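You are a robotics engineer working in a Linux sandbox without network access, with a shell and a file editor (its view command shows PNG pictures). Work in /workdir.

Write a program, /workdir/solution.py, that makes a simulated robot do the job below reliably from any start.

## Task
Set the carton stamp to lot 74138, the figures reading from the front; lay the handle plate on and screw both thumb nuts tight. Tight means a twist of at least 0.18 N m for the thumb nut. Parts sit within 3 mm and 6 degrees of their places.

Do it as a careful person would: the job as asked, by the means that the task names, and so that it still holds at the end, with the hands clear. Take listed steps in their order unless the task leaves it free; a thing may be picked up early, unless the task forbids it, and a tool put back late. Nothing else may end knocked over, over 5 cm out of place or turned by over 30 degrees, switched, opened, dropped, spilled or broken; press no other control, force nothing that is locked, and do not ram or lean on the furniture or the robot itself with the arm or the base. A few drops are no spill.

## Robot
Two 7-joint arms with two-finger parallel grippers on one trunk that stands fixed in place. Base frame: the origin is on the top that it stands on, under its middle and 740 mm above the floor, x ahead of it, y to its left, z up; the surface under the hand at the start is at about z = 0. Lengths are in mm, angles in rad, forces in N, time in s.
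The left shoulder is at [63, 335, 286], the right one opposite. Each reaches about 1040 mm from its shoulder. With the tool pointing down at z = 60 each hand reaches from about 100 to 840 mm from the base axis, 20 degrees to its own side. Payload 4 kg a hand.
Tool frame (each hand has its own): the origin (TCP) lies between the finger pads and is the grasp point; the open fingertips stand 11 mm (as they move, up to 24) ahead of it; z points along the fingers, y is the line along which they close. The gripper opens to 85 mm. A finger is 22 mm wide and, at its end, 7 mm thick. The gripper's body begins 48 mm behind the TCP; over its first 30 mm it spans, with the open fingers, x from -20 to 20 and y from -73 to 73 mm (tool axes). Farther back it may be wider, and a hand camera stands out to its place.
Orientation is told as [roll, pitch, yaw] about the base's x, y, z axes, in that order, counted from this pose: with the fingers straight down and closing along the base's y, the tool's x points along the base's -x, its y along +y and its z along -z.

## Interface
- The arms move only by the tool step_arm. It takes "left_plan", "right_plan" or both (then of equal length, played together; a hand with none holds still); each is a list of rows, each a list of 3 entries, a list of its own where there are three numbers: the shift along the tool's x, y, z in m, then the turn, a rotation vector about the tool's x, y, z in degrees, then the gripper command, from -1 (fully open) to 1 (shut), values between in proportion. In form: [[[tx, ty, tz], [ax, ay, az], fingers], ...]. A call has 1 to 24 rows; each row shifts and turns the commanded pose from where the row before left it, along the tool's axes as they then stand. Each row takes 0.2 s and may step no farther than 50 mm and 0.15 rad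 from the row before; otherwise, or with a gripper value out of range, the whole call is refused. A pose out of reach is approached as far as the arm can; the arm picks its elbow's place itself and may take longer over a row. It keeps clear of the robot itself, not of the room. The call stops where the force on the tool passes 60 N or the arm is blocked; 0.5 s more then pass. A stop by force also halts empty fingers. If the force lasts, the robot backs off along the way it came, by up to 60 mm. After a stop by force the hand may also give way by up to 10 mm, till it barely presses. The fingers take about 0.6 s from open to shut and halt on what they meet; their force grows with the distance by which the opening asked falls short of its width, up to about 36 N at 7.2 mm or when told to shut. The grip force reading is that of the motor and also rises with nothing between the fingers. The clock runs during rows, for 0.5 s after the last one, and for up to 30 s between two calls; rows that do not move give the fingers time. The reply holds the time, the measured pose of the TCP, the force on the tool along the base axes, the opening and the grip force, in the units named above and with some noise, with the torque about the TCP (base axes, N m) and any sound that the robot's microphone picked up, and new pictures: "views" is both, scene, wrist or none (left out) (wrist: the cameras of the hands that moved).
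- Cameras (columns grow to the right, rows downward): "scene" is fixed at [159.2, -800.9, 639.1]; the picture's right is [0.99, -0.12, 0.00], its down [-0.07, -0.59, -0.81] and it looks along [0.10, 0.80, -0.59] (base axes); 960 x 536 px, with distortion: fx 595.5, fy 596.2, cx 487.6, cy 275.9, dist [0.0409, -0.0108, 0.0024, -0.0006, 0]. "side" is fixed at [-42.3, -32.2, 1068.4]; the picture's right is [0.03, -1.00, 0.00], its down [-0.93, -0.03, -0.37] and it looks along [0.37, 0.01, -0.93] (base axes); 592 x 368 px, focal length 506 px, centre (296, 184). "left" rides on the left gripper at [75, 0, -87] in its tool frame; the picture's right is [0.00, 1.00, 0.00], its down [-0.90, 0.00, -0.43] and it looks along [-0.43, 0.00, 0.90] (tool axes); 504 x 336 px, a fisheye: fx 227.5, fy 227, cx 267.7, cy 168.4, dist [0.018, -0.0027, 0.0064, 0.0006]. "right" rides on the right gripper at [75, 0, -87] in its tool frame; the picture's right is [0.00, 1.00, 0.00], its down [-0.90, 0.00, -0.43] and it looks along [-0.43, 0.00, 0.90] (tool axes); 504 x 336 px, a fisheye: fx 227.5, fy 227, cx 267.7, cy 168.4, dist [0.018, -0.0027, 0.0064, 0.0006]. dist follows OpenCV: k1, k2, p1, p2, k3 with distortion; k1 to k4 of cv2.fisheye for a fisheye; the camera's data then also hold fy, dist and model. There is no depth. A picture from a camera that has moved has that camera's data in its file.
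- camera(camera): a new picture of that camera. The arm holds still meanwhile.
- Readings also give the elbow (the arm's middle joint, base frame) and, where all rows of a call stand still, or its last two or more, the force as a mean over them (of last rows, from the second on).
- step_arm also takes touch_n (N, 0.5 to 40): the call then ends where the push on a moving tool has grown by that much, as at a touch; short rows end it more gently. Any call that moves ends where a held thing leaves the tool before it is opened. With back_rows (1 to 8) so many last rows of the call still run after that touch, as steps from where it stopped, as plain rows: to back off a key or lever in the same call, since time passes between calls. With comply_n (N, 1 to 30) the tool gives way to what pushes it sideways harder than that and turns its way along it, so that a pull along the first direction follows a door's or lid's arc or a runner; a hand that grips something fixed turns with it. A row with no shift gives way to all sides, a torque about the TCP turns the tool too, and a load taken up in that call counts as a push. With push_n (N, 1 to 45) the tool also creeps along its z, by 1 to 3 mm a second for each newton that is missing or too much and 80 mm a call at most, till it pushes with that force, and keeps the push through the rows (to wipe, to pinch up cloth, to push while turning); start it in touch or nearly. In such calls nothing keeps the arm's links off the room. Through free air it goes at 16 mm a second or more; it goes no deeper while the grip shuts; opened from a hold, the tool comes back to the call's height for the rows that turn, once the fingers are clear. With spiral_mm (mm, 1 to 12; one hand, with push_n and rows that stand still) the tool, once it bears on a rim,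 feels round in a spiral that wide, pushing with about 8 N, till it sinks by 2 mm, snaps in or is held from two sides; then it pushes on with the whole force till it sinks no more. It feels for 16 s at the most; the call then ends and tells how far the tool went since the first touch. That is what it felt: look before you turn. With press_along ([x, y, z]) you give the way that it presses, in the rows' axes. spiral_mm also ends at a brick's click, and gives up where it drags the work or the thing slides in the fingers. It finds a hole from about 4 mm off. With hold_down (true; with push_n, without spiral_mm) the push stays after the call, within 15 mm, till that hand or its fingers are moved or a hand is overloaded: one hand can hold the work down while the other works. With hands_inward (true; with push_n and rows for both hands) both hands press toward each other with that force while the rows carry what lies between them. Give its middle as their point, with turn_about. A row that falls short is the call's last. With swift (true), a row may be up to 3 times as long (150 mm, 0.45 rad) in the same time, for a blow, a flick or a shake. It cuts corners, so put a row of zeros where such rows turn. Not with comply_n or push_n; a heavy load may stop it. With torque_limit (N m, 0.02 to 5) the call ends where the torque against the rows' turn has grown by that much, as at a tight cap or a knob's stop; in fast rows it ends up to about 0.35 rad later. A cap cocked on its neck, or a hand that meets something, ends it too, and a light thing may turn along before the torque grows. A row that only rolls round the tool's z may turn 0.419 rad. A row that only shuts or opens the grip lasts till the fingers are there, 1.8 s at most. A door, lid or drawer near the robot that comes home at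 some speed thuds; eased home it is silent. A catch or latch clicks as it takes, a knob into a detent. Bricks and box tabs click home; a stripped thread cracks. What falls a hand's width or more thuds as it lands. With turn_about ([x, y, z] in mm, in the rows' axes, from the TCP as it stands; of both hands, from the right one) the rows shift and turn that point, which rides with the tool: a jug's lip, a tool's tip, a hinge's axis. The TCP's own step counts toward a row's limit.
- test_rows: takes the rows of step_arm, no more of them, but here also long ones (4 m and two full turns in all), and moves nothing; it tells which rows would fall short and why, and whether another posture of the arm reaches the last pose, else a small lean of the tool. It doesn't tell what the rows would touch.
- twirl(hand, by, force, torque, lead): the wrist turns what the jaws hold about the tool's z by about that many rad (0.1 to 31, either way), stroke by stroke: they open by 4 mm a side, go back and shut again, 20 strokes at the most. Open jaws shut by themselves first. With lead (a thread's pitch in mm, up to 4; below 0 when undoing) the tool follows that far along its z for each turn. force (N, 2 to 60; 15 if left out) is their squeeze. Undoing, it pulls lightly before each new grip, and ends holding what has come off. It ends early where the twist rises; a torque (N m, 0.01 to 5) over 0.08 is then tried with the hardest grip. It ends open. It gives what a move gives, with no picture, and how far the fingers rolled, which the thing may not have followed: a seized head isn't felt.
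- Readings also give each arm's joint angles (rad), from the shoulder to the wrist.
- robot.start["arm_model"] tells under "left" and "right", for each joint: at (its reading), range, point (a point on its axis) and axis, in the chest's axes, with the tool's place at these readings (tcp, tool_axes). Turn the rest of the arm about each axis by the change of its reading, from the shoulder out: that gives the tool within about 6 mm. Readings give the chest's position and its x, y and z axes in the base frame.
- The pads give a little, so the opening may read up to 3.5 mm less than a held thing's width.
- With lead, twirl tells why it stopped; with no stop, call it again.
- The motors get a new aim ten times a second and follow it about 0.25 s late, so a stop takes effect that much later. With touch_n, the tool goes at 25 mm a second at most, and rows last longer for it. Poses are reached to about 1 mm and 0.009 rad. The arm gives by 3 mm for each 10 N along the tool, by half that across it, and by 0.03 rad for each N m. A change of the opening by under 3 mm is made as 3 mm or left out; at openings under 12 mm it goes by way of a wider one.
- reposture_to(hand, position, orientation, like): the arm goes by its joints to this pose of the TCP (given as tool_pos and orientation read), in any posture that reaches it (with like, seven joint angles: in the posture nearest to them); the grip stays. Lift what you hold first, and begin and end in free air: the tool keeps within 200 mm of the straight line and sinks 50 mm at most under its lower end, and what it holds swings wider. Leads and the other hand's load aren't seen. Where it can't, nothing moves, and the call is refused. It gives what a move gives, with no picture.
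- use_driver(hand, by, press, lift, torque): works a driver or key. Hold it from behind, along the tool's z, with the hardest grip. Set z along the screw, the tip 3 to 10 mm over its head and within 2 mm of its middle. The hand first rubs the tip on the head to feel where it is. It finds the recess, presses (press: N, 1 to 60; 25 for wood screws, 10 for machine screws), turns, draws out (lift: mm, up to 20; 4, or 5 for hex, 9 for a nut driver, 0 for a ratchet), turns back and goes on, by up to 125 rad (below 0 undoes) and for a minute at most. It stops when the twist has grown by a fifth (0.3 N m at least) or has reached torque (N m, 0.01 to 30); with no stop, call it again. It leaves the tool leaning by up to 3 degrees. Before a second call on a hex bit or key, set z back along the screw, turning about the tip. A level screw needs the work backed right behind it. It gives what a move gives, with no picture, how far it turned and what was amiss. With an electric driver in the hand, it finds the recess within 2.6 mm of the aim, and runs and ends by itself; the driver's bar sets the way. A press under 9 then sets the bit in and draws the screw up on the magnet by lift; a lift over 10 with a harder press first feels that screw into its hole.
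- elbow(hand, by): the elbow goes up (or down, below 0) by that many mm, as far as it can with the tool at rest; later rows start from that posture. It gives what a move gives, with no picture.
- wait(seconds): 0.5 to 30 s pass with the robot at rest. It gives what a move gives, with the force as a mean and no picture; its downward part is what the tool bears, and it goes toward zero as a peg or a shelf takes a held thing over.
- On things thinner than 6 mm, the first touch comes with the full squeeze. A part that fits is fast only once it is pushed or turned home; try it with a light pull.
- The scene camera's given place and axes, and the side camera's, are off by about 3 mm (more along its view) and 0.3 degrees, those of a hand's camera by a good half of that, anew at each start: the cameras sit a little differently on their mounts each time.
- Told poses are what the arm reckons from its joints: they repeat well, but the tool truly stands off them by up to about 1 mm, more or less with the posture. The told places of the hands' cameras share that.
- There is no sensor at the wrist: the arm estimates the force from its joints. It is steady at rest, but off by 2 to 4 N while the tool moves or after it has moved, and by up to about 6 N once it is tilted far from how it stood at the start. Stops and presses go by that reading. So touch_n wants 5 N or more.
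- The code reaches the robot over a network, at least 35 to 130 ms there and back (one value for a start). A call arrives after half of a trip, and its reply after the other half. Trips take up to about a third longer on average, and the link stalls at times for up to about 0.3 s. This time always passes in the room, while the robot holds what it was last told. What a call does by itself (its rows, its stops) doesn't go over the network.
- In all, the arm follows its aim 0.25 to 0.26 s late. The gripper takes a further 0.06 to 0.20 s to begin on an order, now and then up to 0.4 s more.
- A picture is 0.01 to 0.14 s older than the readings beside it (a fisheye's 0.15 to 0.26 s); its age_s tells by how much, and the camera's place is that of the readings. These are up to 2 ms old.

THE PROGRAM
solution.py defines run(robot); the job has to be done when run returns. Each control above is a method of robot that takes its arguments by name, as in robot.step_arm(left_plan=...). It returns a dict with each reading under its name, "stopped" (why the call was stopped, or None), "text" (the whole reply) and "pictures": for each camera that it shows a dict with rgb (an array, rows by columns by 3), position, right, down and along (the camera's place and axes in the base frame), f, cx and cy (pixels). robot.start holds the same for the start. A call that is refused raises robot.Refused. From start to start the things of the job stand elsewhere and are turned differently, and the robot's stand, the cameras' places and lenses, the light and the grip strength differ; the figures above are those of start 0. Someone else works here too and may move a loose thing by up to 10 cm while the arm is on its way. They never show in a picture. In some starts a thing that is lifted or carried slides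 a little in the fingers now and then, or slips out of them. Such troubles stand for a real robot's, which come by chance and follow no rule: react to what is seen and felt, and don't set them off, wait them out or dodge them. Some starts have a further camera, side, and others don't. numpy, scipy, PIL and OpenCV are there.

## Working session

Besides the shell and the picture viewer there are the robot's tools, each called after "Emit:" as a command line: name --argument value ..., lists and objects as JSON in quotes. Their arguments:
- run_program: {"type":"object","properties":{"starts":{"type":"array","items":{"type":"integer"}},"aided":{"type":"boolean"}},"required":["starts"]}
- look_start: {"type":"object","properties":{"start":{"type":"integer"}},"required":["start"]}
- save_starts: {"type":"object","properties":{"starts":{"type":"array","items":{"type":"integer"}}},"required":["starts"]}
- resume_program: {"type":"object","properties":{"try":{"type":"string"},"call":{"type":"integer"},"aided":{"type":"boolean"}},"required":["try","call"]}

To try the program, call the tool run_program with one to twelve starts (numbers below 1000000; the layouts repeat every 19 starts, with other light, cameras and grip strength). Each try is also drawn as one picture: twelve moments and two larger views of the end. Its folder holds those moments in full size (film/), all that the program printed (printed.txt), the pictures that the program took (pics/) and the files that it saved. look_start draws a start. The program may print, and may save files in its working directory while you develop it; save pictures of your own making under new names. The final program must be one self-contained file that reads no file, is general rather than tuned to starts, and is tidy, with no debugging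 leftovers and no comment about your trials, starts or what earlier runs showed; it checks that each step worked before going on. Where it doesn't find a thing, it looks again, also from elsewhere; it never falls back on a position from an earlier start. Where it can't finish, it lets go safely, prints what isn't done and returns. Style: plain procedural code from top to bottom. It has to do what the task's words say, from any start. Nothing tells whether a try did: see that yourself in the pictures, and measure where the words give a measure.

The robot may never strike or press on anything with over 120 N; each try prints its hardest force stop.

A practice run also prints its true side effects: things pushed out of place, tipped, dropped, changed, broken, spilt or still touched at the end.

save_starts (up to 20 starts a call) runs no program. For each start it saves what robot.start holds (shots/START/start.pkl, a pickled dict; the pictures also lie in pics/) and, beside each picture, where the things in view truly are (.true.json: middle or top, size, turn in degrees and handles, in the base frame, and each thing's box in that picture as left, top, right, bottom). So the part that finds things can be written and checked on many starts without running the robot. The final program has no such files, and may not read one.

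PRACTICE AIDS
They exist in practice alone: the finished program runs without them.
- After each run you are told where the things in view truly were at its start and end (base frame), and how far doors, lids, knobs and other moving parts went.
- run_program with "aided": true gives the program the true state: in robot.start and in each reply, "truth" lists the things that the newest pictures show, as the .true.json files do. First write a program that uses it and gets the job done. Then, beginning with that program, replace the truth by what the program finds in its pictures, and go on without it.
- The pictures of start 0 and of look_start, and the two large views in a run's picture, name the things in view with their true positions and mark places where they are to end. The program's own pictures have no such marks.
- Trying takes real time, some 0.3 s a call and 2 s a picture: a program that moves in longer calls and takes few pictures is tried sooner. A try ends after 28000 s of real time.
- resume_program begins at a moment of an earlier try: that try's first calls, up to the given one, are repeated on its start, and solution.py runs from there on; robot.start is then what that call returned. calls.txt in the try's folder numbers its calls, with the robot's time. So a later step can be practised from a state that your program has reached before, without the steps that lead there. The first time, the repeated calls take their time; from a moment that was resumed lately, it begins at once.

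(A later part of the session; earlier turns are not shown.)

```bash
cd /workdir && ls && wc -l dev/*.py && cat dev/p1_motion.py
```

```text
build.sh
dev
dev_old1
dev_old2
ins.sh
mk.py
pics
runs
shots
show2.py
show_truth.py
solution.py
start0
t.py
t2.py
v1.png
v2.png
v3.png
v_side0.png
v_side1.png
v_side2.png
v_side3.png
v_side4.png
    42 dev/base.py
    36 dev/bench.py
    11 dev/benchshow.py
    33 dev/cam.py
    33 dev/collect.py
    26 dev/e1.py
    41 dev/e2.py
    44 dev/e3.py
    44 dev/harness.py
    30 dev/mkworlds.py
   118 dev/mock.py
    14 dev/mont.py
    64 dev/off.py
   512 dev/p1_motion.py
   162 dev/p2_camera.py
   223 dev/p3_shapes.py
   326 dev/p4_things.py
   166 dev/p5_seek.py
   243 dev/p6_handle.py
   218 dev/p7_job.py
  2386 total
"""Set the carton stamp to its lot number, lay the handle plate on and tighten both thumb nuts.

Lengths are in mm and angles in rad. A pose is a 4 x 4 matrix in the robot's base frame.
"""
import itertools

import cv2
import numpy as np
from scipy import ndimage
from scipy.spatial import ConvexHull
from scipy.spatial.transform import Rotation

LOT = "74138"
HANDS = ("left", "right")
OTHER = {"left": "right", "right": "left"}
X, Y, Z = np.eye(3)
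DOWN = np.diag([-1.0, 1.0, -1.0])
FULL_GAP = 85.0
NO_LOAD = np.zeros((0, 4))
REST = [0, -0.25, 0, 0.9, 0, 1.2]  # the first six joints of an idle arm

state = {}  # the robot, its newest readings, and per hand: arm model, aim, finger order, camera mount
world = {}  # what has been seen: fixed furniture as boxes, and the loose things


class Trouble(Exception):
    """A step did not work; the caller looks again and tries anew."""


# ---------------------------------------------------------------- geometry

def unit(v):
    return v / (np.linalg.norm(v, axis=-1, keepdims=True) + 1e-12)


def rot(vector):
    """Rotation matrices of rotation vectors."""
    vector = np.array(vector, float)
    return Rotation.from_rotvec(vector.reshape(-1, 3)).as_matrix().reshape(vector.shape + (3,))


def rotvec(matrix):
    """Rotation vectors of rotation matrices."""
    return Rotation.from_matrix(matrix.reshape(-1, 3, 3)).as_rotvec().reshape(matrix.shape[:-1])


def about(axis, angle):
    return rot(np.multiply.outer(angle, axis))


def pose(turn=np.eye(3), place=(0, 0, 0)):
    turn, place = np.asarray(turn), np.asarray(place, float)
    result = np.zeros(np.broadcast_shapes(turn.shape[:-2], place.shape[:-1]) + (4, 4))
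    result[..., :3, :3], result[..., :3, 3], result[..., 3, 3] = turn, place, 1
    return result


def shift(*place):
    return pose(place=place)


def inverse(frame):
    return np.linalg.inv(frame)


def carry(frame, points):
    """Points given in a frame (or in each of many frames), in the frame's parent."""
    return np.asarray(points, float) @ np.swapaxes(frame[..., :3, :3], -1, -2) + frame[..., None, :3, 3]


def spot(frame, point):
    return frame[..., :3, :3] @ np.asarray(point, float) + frame[..., :3, 3]


def heading(vector):
    return np.arctan2(vector[..., 1], vector[..., 0])


def lean(frame):
    """Angle between a frame's z and the vertical."""
    return np.arccos(np.clip(frame[..., 2, 2], -1, 1))


def apart(a, b):
    """Distance and angle between two poses."""
    turn = b[..., :3, :3] @ np.swapaxes(a[..., :3, :3], -1, -2)
    angle = np.arccos(np.clip((np.trace(turn, axis1=-2, axis2=-1) - 1) / 2, -1, 1))
    return np.linalg.norm(b[..., :3, 3] - a[..., :3, 3], axis=-1), angle


def glide(a, b, steps, long_way=False):
    """Poses on a straight way from a (left out) to b, turning about the vertical and tilting evenly."""
    turn = b[:3, :3] @ a[:3, :3].T
    quaternion = Rotation.from_matrix(turn).as_quat(canonical=True)
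    twist = 2 * np.arctan2(quaternion[2], quaternion[3])
    tilt = rotvec(about(Z, -twist) @ turn)
    if long_way:
        twist -= 2 * np.pi * np.sign(twist)
    share = np.arange(1, steps + 1) / steps
    return pose(about(Z, share * twist) @ about(tilt, share) @ a[:3, :3],
                a[:3, 3] + np.outer(share, b[:3, 3] - a[:3, 3]))


def lifted(frame, height):
    """The pose, raised to that height if it is lower."""
    return shift(0, 0, max(0.0, height - frame[2, 3])) @ frame


# ---------------------------------------------------------------- arm kinematics

def arm_model(start, hand):
    told = start["arm_model"][hand]
    chest = pose(np.array(start["chest axes"]).T, start["chest position"])
    axes, points = unit(np.array(told["axis"]) @ chest[:3, :3].T), carry(chest, told["point"])
    twists = np.zeros((7, 4, 4))
    twists[:, :3, :3] = np.cross(np.eye(3), axes[:, None])
    twists[:, :3, 3] = np.cross(points, axes)
    tool = chest @ pose(rot(rotvec(np.array(told["tool_axes"]).T)), told["tcp"])
    return dict(at=np.array(told["at"]), range=np.array(told["range"]), axes=axes, points=points,
                twists=twists, tool=tool)


def forward(hand, joints):
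    """Tool poses, joint axes and joint points for rows of joint angles."""
    arm = state[hand]["arm"]
    change = (np.atleast_2d(joints) - arm["at"])[..., None, None]
    frame, axes, points = np.tile(np.eye(4), (len(change), 1, 1)), [], []
    for i, twist in enumerate(arm["twists"]):
        axes.append(frame[:, :3, :3] @ arm["axes"][i])
        points.append(spot(frame, arm["points"][i]))
        frame = frame @ (np.eye(4) + np.sin(change[:, i]) * twist + (1 - np.cos(change[:, i])) * twist @ twist)
    return frame @ arm["tool"], np.stack(axes, 1), np.stack(points, 1)


def converge(hand, joints, goals, rounds):
    """Move rows of joint angles toward their goal poses by the smallest steps, as the arm does."""
    for _ in range(rounds):
        tool, axes, points = forward(hand, joints)
        turn = goals[:, :3, :3] @ np.swapaxes(tool[:, :3, :3], 1, 2)
        error = np.hstack([(goals - tool)[:, :3, 3] / 1000, (turn - np.swapaxes(turn, 1, 2))[:, [2, 0, 1], [1, 2, 0]] / 2])
        rates = np.concatenate([np.cross(axes, tool[:, None, :3, 3] - points) / 1000, axes], 2)
        step = rates @ np.linalg.solve(np.swapaxes(rates, 1, 2) @ rates + 1e-5 * np.eye(6), error[..., None])
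        joints = joints + np.clip(step[..., 0], -0.5, 0.5)
    return joints


def euler_zyz(turn, branch):
    first = np.arctan2(branch * turn[:, 1, 2], branch * turn[:, 0, 2])
    second = branch * np.arccos(np.clip(turn[:, 2, 2], -1, 1))
    return np.stack([first, second, np.arctan2(branch * turn[:, 2, 1], -branch * turn[:, 2, 0])], 1)


def wrist_span(hand, goals):
    """The way from the shoulder to the wrist for tool poses, and the lengths of upper arm and forearm."""
    tool, _, points = forward(hand, np.zeros(7))
    shoulder, elbow, wrist = points[0, [1, 3, 5]]
    span = goals[..., :3, 3] - goals[..., :3, 2] * (tool[0, 2, 3] - wrist[2]) - shoulder
    return span, elbow[2] - shoulder[2], wrist[2] - elbow[2]


def in_reach(hand, goals):
    """A quick test that the elbow need be neither folded up nor stretched out."""
    span, upper, fore = wrist_span(hand, goals)
    length = np.linalg.norm(span, axis=-1)
    bend = np.arccos(np.clip((length ** 2 - upper ** 2 - fore ** 2) / (2 * upper * fore), -1, 1))
    return (bend > 0.4) & (bend < state[hand]["arm"]["range"][3, 1] - 0.04)


def postures(hand, goals):
    """Several elbow-up postures for each of the tool poses: an array of goals x postures x 7."""
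    straight, axes, _ = forward(hand, np.zeros(7))
    signs = np.sign(axes[0].sum(1))
    span, upper, fore = wrist_span(hand, goals)
    length = np.linalg.norm(span, axis=1)
    bend = np.arccos(np.clip((length ** 2 - upper ** 2 - fore ** 2) / (2 * upper * fore), -0.95, 0.99))
    rise = np.arctan2(fore * np.sin(bend), upper + fore * np.cos(bend))
    plane = about(Z, heading(span)) @ about(Y, np.arccos(span[:, 2] / length) - rise)
    found = []
    for swivel, branch in itertools.product((0.02, -0.35, 0.35), (1, -1)):
        shoulder = rot(unit(span) * swivel) @ plane
        one, two = euler_zyz(shoulder, 1), euler_zyz(shoulder, -1)
        first = np.where((np.abs(one).sum(1) < np.abs(two).sum(1))[:, None], one, two)
        wrist = np.swapaxes(shoulder @ about(Y, bend), 1, 2) @ goals[:, :3, :3] @ straight[0, :3, :3].T
        found.append(np.column_stack([first, bend, euler_zyz(wrist, branch)]) * signs)
    joints = converge(hand, np.stack(found, 1).reshape(-1, 7), np.repeat(goals, len(found), 0), 4)
    return ((joints + np.pi) % (2 * np.pi) - np.pi).reshape(len(goals), -1, 7)


def trace(hand, joints, paths):
    """Follow each path from its row of joint angles: how far the joints stay from their ends, and the last angles."""
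    low, high = state[hand]["arm"]["range"].T
    boxes = fixed_boxes(hand)
    margin, bones = np.full(len(joints), 0.5), []
    for goals in np.swapaxes(paths, 0, 1):
        before, joints = joints, converge(hand, joints, goals, 2)
        tool, _, points = forward(hand, joints)
        distance, angle = apart(tool, goals)
        margin = np.minimum(margin, np.minimum(joints - low, high - joints).min(1))
        margin[(distance > 2) | (angle > 0.02) | (np.abs(joints - before).max(1) > 0.9)] = -1
        bones.append(arm_spheres(points)[:, 3:])
    margin[clearance(np.stack(bones, 1), boxes).min(1) < 10] = -1
    return margin, joints


# ---------------------------------------------------------------- keeping clear

def box(frame, centre, size):
    return frame @ shift(*centre), np.array(size, float) / 2


def box_distance(points, frame, half):
    beyond = np.abs((points - frame[:3, 3]) @ frame[:3, :3]) - half
    return np.linalg.norm(np.maximum(beyond, 0), axis=-1) + np.minimum(beyond.max(-1), 0)


def clearance(spheres, boxes):
    """For sets of spheres (x, y, z, radius), the least gap to the table and the boxes, counted up to 30 mm."""
    flat = spheres.reshape(-1, 4)
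    gaps = np.minimum(flat[:, 2] - flat[:, 3], 30.0)
    x, y, z, reach = np.ascontiguousarray(flat.T) + np.array([[0], [0], [0], [30.0]])
    for frame, half in boxes:
        extent = np.abs(frame[:3, :3]) @ half
        near = np.flatnonzero((z - reach < frame[2, 3] + extent[2]) & (np.abs(y - frame[1, 3]) - reach < extent[1]))
        near = near[np.abs(x[near] - frame[0, 3]) - reach[near] < extent[0]]
        gaps[near] = np.minimum(gaps[near], box_distance(flat[near, :3], frame, half) - flat[near, 3])
    return gaps.reshape(spheres.shape[:-1]).min(-1)


def moved_spheres(frames, spheres):
    points = carry(frames, spheres[:, :3])
    return np.concatenate([points, np.broadcast_to(spheres[:, 3:], points.shape[:-1] + (1,))], -1)


def fingertip(gap):
    """How far the fingertips stand ahead of the TCP at that opening."""
    return np.sqrt(57.2 ** 2 - (gap / 2 - 4.9) ** 2) - 32.3


def hand_spheres(gap):
    """The hand and wrist as spheres in the tool frame; all but the fingers have some room to spare."""
    tip, pad = fingertip(gap), gap / 2
    knee, hip = np.array([pad + 19, tip - 47]), np.array([66 + gap / 20, -57 - gap / 3])
    half = [(x, pad + y, tip - z, 0) for x in (-11, -4, 4, 11) for y, z in ((0, 0), (7, 0), (13, 6))]
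    half += [(x, pad + y, tip - z, 0) for x in (-11, 11) for y in (0, 13) for z in (9, 18, 27, 36)]
    half += [(x, *(knee + share * (hip - knee)), 14) for x in (-8, 8) for share in (0, 0.33, 0.67, 1)]
    half += [(x, pad + 6, tip - 47, 9) for x in (-12, 12)]
    half += [(0, 12, -68, 22), (0, 26, -85, 24), (-43, 9, -90, 18), (-43, 9, -108, 18), (78, 6, -90, 24),
             (58, 28, -152, 28)]
    spheres = half + [(x, -y, z, r) for x, y, z, r in half]
    spheres += [(52, 0, -108, 16), (62, 0, -152, 28), (0, 0, -118, 48), (0, 0, -155, 50), (0, 0, -200, 54),
                (0, 0, -255, 56), (0, 0, -310, 60)]
    return np.array(spheres, float)


def arm_spheres(points):
    """Spheres along upper arm and forearm, from the points of the joints."""
    shares = np.array([0.0, 0.33, 0.67])[:, None]
    bones = [points[:, None, a] + shares * (points[:, None, b] - points[:, None, a]) for a, b in ((1, 3), (3, 5))]
    centres = np.concatenate(bones + [points[:, None, 5]], 1)
    return np.concatenate([centres, np.full(centres.shape[:2] + (1,), 58.0)], 2)


def bar(a, b, width):
    """A box along the line from a to b."""
    along = unit(b - a)
    side = unit(np.cross(along, [0.01, 1, 0.02]))
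    return box(pose(np.column_stack([side, np.cross(along, side), along]), (a + b) / 2), (0, 0, 0),
               (width, width, np.linalg.norm(b - a)))


def stand_boxes():
    return [box(np.eye(4), (-10, 0, 55), (190, 100, 110)), bar(100 * Z, np.array([-160.0, 0, 700]), 70)]


def column_boxes(hand):
    """The round column that carries an arm, with the shoulder on top."""
    foot = state[hand]["arm"]["points"][0] * [1, 1, 0]
    return [box(pose(about(Z, i * np.pi / 4), foot), (0, 0, 170), (98, 41, 340)) for i in range(4)] + [box(shift(*foot), (0, 0, 285), (98, 130, 110))]


def arm_boxes(hand, joints=None):
    """The column, upper arm, forearm and hand of an arm, as it stands or in a given posture."""
    tool, _, points = forward(hand, joints_of(hand) if joints is None else joints)
    chain = [points[0, 1] + 50 * Z, points[0, 3], points[0, 5], tool[0, :3, 3]]
    return column_boxes(hand) + [bar(a, b, 104) for a, b in zip(chain, chain[1:])]


def fixed_boxes(hand):
    """The tall things that the whole arm has to keep off: walls, leaflet, the stand and the other arm.

    An arm leaves its rest only after the other one has gone to rest."""
    return world["tall"] + stand_boxes() + arm_boxes(OTHER[hand], REST + [0] if resting(hand) else None)


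def obstacles(hand, but=()):
    """Everything that a hand has to keep off, as boxes."""
    return fixed_boxes(hand) + column_boxes(hand) + boxes_of(but)


def hand_clearance(frames, gap, boxes, load=NO_LOAD):
    return clearance(moved_spheres(frames, np.vstack([hand_spheres(gap), load])), boxes)


# ---------------------------------------------------------------- moving

def joints_of(hand):
    return np.array(state["readings"][hand + "_joint angles"])


def tool_of(hand):
    readings = state["readings"]
    return pose(Rotation.from_euler("xyz", readings[hand + "_orientation"]).as_matrix() @ DOWN, readings[hand + "_tool_pos"])


def gap_of(hand):
    return state["readings"][hand + "_finger_gap"]


def note(hand, reply, aim=None):
    """Keep a reply's readings, and the pose that the hand is now told to hold."""
    state["readings"] = reply
    state[hand]["aim"] = tool_of(hand)
    if aim is not None and not reply["stopped"]:
        distance, angle = apart(aim, tool_of(hand))
        if distance < 4 and angle < 0.04:
            state[hand]["aim"] = aim
    return reply


def rows_along(hand, path, stride):
    """Rows of step_arm that lead through the poses, and the pose after each row."""
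    rows, reached, here = [], [], state[hand]["aim"]
    for goal in path:
        distance, angle = apart(here, goal)
        for there in glide(here, goal, max(1, int(np.ceil(max(distance / stride, angle / 0.14))))):
            step = inverse(here) @ there
            rows.append([(step[:3, 3] / 1000).tolist(), np.degrees(rotvec(step[:3, :3])).tolist(), state[hand]["grip"]])
            reached.append(there)
            here = there
    return rows, reached


def follow(hand, path, stride=45.0, **options):
    """Lead the tool through the poses; returns why it stopped early, or None."""
    rows, reached = rows_along(hand, path, stride)
    for first in range(0, len(rows), 24):
        reply = state["robot"].step_arm(**{hand + "_plan": rows[first:first + 24]}, **options)
        if note(hand, reply, reached[first:first + 24][-1])["stopped"]:
            return reply["stopped"]
    return None


def move(hand, path, stride=45.0):
    """Lead the tool through free air."""
    stopped = follow(hand, path, stride)
    if stopped or apart(tool_of(hand), path[-1])[0] > 5:
        raise Trouble(f"the {hand} hand did not get where it was sent ({stopped})")


def steered(hand, goal):
    """The pose to aim at for a near goal, allowing for how far the tool now stands off its aim."""
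    return state[hand]["aim"] @ inverse(tool_of(hand)) @ goal


def set_gap(hand, gap):
    """Order an opening of the fingers; it is made with the next move."""
    state[hand]["grip"] = float(np.clip(1 - 2 * gap / FULL_GAP, -1, 1))


def fingers(hand, gap):
    set_gap(hand, gap)
    follow(hand, [state[hand]["aim"]])


def reachable(hand, path):
    """Ask the robot whether it can follow the poses from where it stands."""
    rows, here = [], state[hand]["aim"]
    for there in path[np.unique(np.linspace(0, len(path) - 1, 24).round().astype(int))]:
        step = inverse(here) @ there
        rows.append([(step[:3, 3] / 1000).tolist(), np.degrees(rotvec(step[:3, :3])).tolist(), state[hand]["grip"]])
        here = there
    return "fall short" not in state["robot"].test_rows(**{hand + "_plan": rows})["text"]


def route(corners, long_way=False, stride=45.0):
    """Closely spaced poses through the corners, the first left out."""
    legs = []
    for a, b in zip(corners, corners[1:]):
        distance, angle = apart(a, b)
        turning = long_way and angle > 0.8
        steps = int(np.ceil(max(distance / stride, (2 * np.pi - angle if turning else angle) / 0.13)))
        legs += list(glide(a, b, steps, turning)) if distance > 0.01 or angle > 1e-4 else []
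    return np.array(legs or [corners[-1]])


def swing_is_clear(hand, start, end):
    """Whether the arm keeps well off everything when its joints go straight from one posture to another."""
    tools, _, points = forward(hand, np.linspace(start, end, 40))
    gaps = hand_clearance(tools, FULL_GAP, obstacles(hand))
    return gaps.min() > 20 and tools[:, 2, 3].min() > 130 and clearance(arm_spheres(points)[:, 3:], fixed_boxes(hand)).min() > 15


def swing(hand, joints):
    goal = forward(hand, joints)[0][0]
    angles = Rotation.from_matrix(goal[:3, :3] @ DOWN).as_euler("xyz")
    try:
        reply = state["robot"].reposture_to(hand=hand, position=goal[:3, 3].tolist(), orientation=angles.tolist(),
                                            like=[float(angle) for angle in joints])
    except state["robot"].Refused:
        return False
    return not note(hand, reply, goal)["stopped"]


def bowed(hand, path):
    """The path, pushed outward where the wrist would pass too near the arm's own column."""
    span = wrist_span(hand, path)[0] * [1, 1, 0]
    radius = np.linalg.norm(span, axis=1)
    push = np.maximum(np.minimum(np.linspace(radius[0], radius[-1], len(path)), 300) - radius, 0)
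    return pose(place=unit(span) * push[:, None]) @ path


def keeps_clear(hand, way):
    """Whether the hand and its load keep off everything on a way, or come no nearer than at its ends."""
    gap = max(gap_of(hand), (1 - state[hand]["grip"]) * FULL_GAP / 2)
    gaps = hand_clearance(way, gap, obstacles(hand), state[hand]["load"])
    return gaps.min() > min(12.0, gaps[0] - 1, gaps[-1] - 1)


def retreats(hand, joints):
    """Postures in the free air that the arm can take from a posture, each with the way there."""
    here, found = forward(hand, joints)[0][0], []
    for height, share in ((170, 0), (260, 0), (260, 0.5), (330, 1)):
        top = lifted(here, height)
        inward = (state[hand]["arm"]["points"][0] * [0, 0.3, 0] + 340 * X - top[:3, 3]) * [share, share, 0]
        way = np.concatenate([[here], route([here, top, shift(*inward) @ top])])
        margin, after = trace(hand, joints[None], way[None])
        if not found and here[2, 3] > 600:
            return [(joints, way[:1])]
        if margin[0] > 0.01 and keeps_clear(hand, way):
            found.append((after[0], way[1:]))
    return found


def repose(hand, joints):
    """Take another posture by way of the free air above the table."""
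    pairs = list(itertools.product(retreats(hand, joints_of(hand)), retreats(hand, joints)))
    for detour, ((start, way), (end, _)) in itertools.product((False, True), pairs):
        stops = [start] + [np.r_[0, 0.1, 0, 1.45, 0, 1.3, (start[6] + end[6]) / 2]] * detour + [end]
        if all(swing_is_clear(hand, a, b) for a, b in zip(stops, stops[1:])):
            if apart(way[0], way[-1])[0] > 1:
                move(hand, way)
            if all(swing(hand, stop) for stop in stops[1:]):
                return
            break
    raise Trouble(f"the {hand} arm finds no way to another posture")


def resting(hand):
    return np.abs(joints_of(hand)[:6] - REST).max() < 0.25


def rest(hand):
    """Fold an idle arm up high, out of the other one's way."""
    if not resting(hand):
        choices = np.array([REST + [roll] for roll in (np.clip(joints_of(hand)[6], -2, 2), 0, 1.5, -1.5)])
        gaps = hand_clearance(forward(hand, choices)[0], FULL_GAP, obstacles(hand))
        repose(hand, choices[gaps.argmax()])


def way_to(hand, path):
    """A clear way to the first pose of a path, after which the arm can follow the path; None if there is none."""
    here = state[hand]["aim"]
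    for long_way, height in itertools.product((False, True), (0, 110, 160, 230, 320)):
        up, over = lifted(here, height), lifted(path[0], height)
        across = bowed(hand, np.concatenate([[up], route([up, over], long_way)]))
        way = np.concatenate([[here], route([here, up]), across[1:], route([over, path[0]])])
        way = way[np.r_[True, np.hypot(*apart(way[:-1], way[1:])) > 1e-3]]
        whole = np.concatenate([way, route(path)])
        if keeps_clear(hand, way) and trace(hand, joints_of(hand)[None], whole[None])[0][0] > 0.03 and reachable(hand, whole):
            return way[min(1, len(way) - 1):]
    return None


def go(hand, path, joints):
    """Bring the empty hand to the first pose of a path, in a posture from which the whole path can be followed."""
    way = None if resting(hand) else way_to(hand, path)
    if way is None:
        repose(hand, joints)
        way = way_to(hand, path)
    if way is None:
        raise Trouble(f"the {hand} arm cannot follow its path")
    move(hand, way)


def best_path(hand, paths, costs):
    """Of equally long paths, the cheapest that the arm can follow: its cost, its index and a posture to begin in."""
    joints = postures(hand, paths[:, 0])
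    count = joints.shape[1]
    margin = trace(hand, joints.reshape(-1, 7), np.repeat(paths, count, 0))[0].reshape(-1, count)
    effort = np.abs(joints - joints_of(hand))[..., [0, 2, 4, 6]].max(2) * 0.3 + 0.1 * np.abs(joints[..., [2, 4]]).sum(2)
    total = np.where(margin > 0.05, np.asarray(costs)[:, None] + effort + 4 * np.maximum(0.25 - margin, 0), np.inf)
    index, variant = np.unravel_index(total.argmin(), total.shape)
    return total[index, variant] + 1.5 * resting(hand), index, joints[index, variant]


def begin(robot):
    state.update(robot=robot, readings=robot.start, random=np.random.default_rng(0), surveys=0)
    world.update(tall=[], low=[], clutter=[], things=[], views=[])
    for hand in HANDS:
        state[hand] = dict(arm=arm_model(robot.start, hand), aim=tool_of(hand), grip=-1.0, thing=None, load=NO_LOAD, mount=NOMINAL_MOUNT)
```

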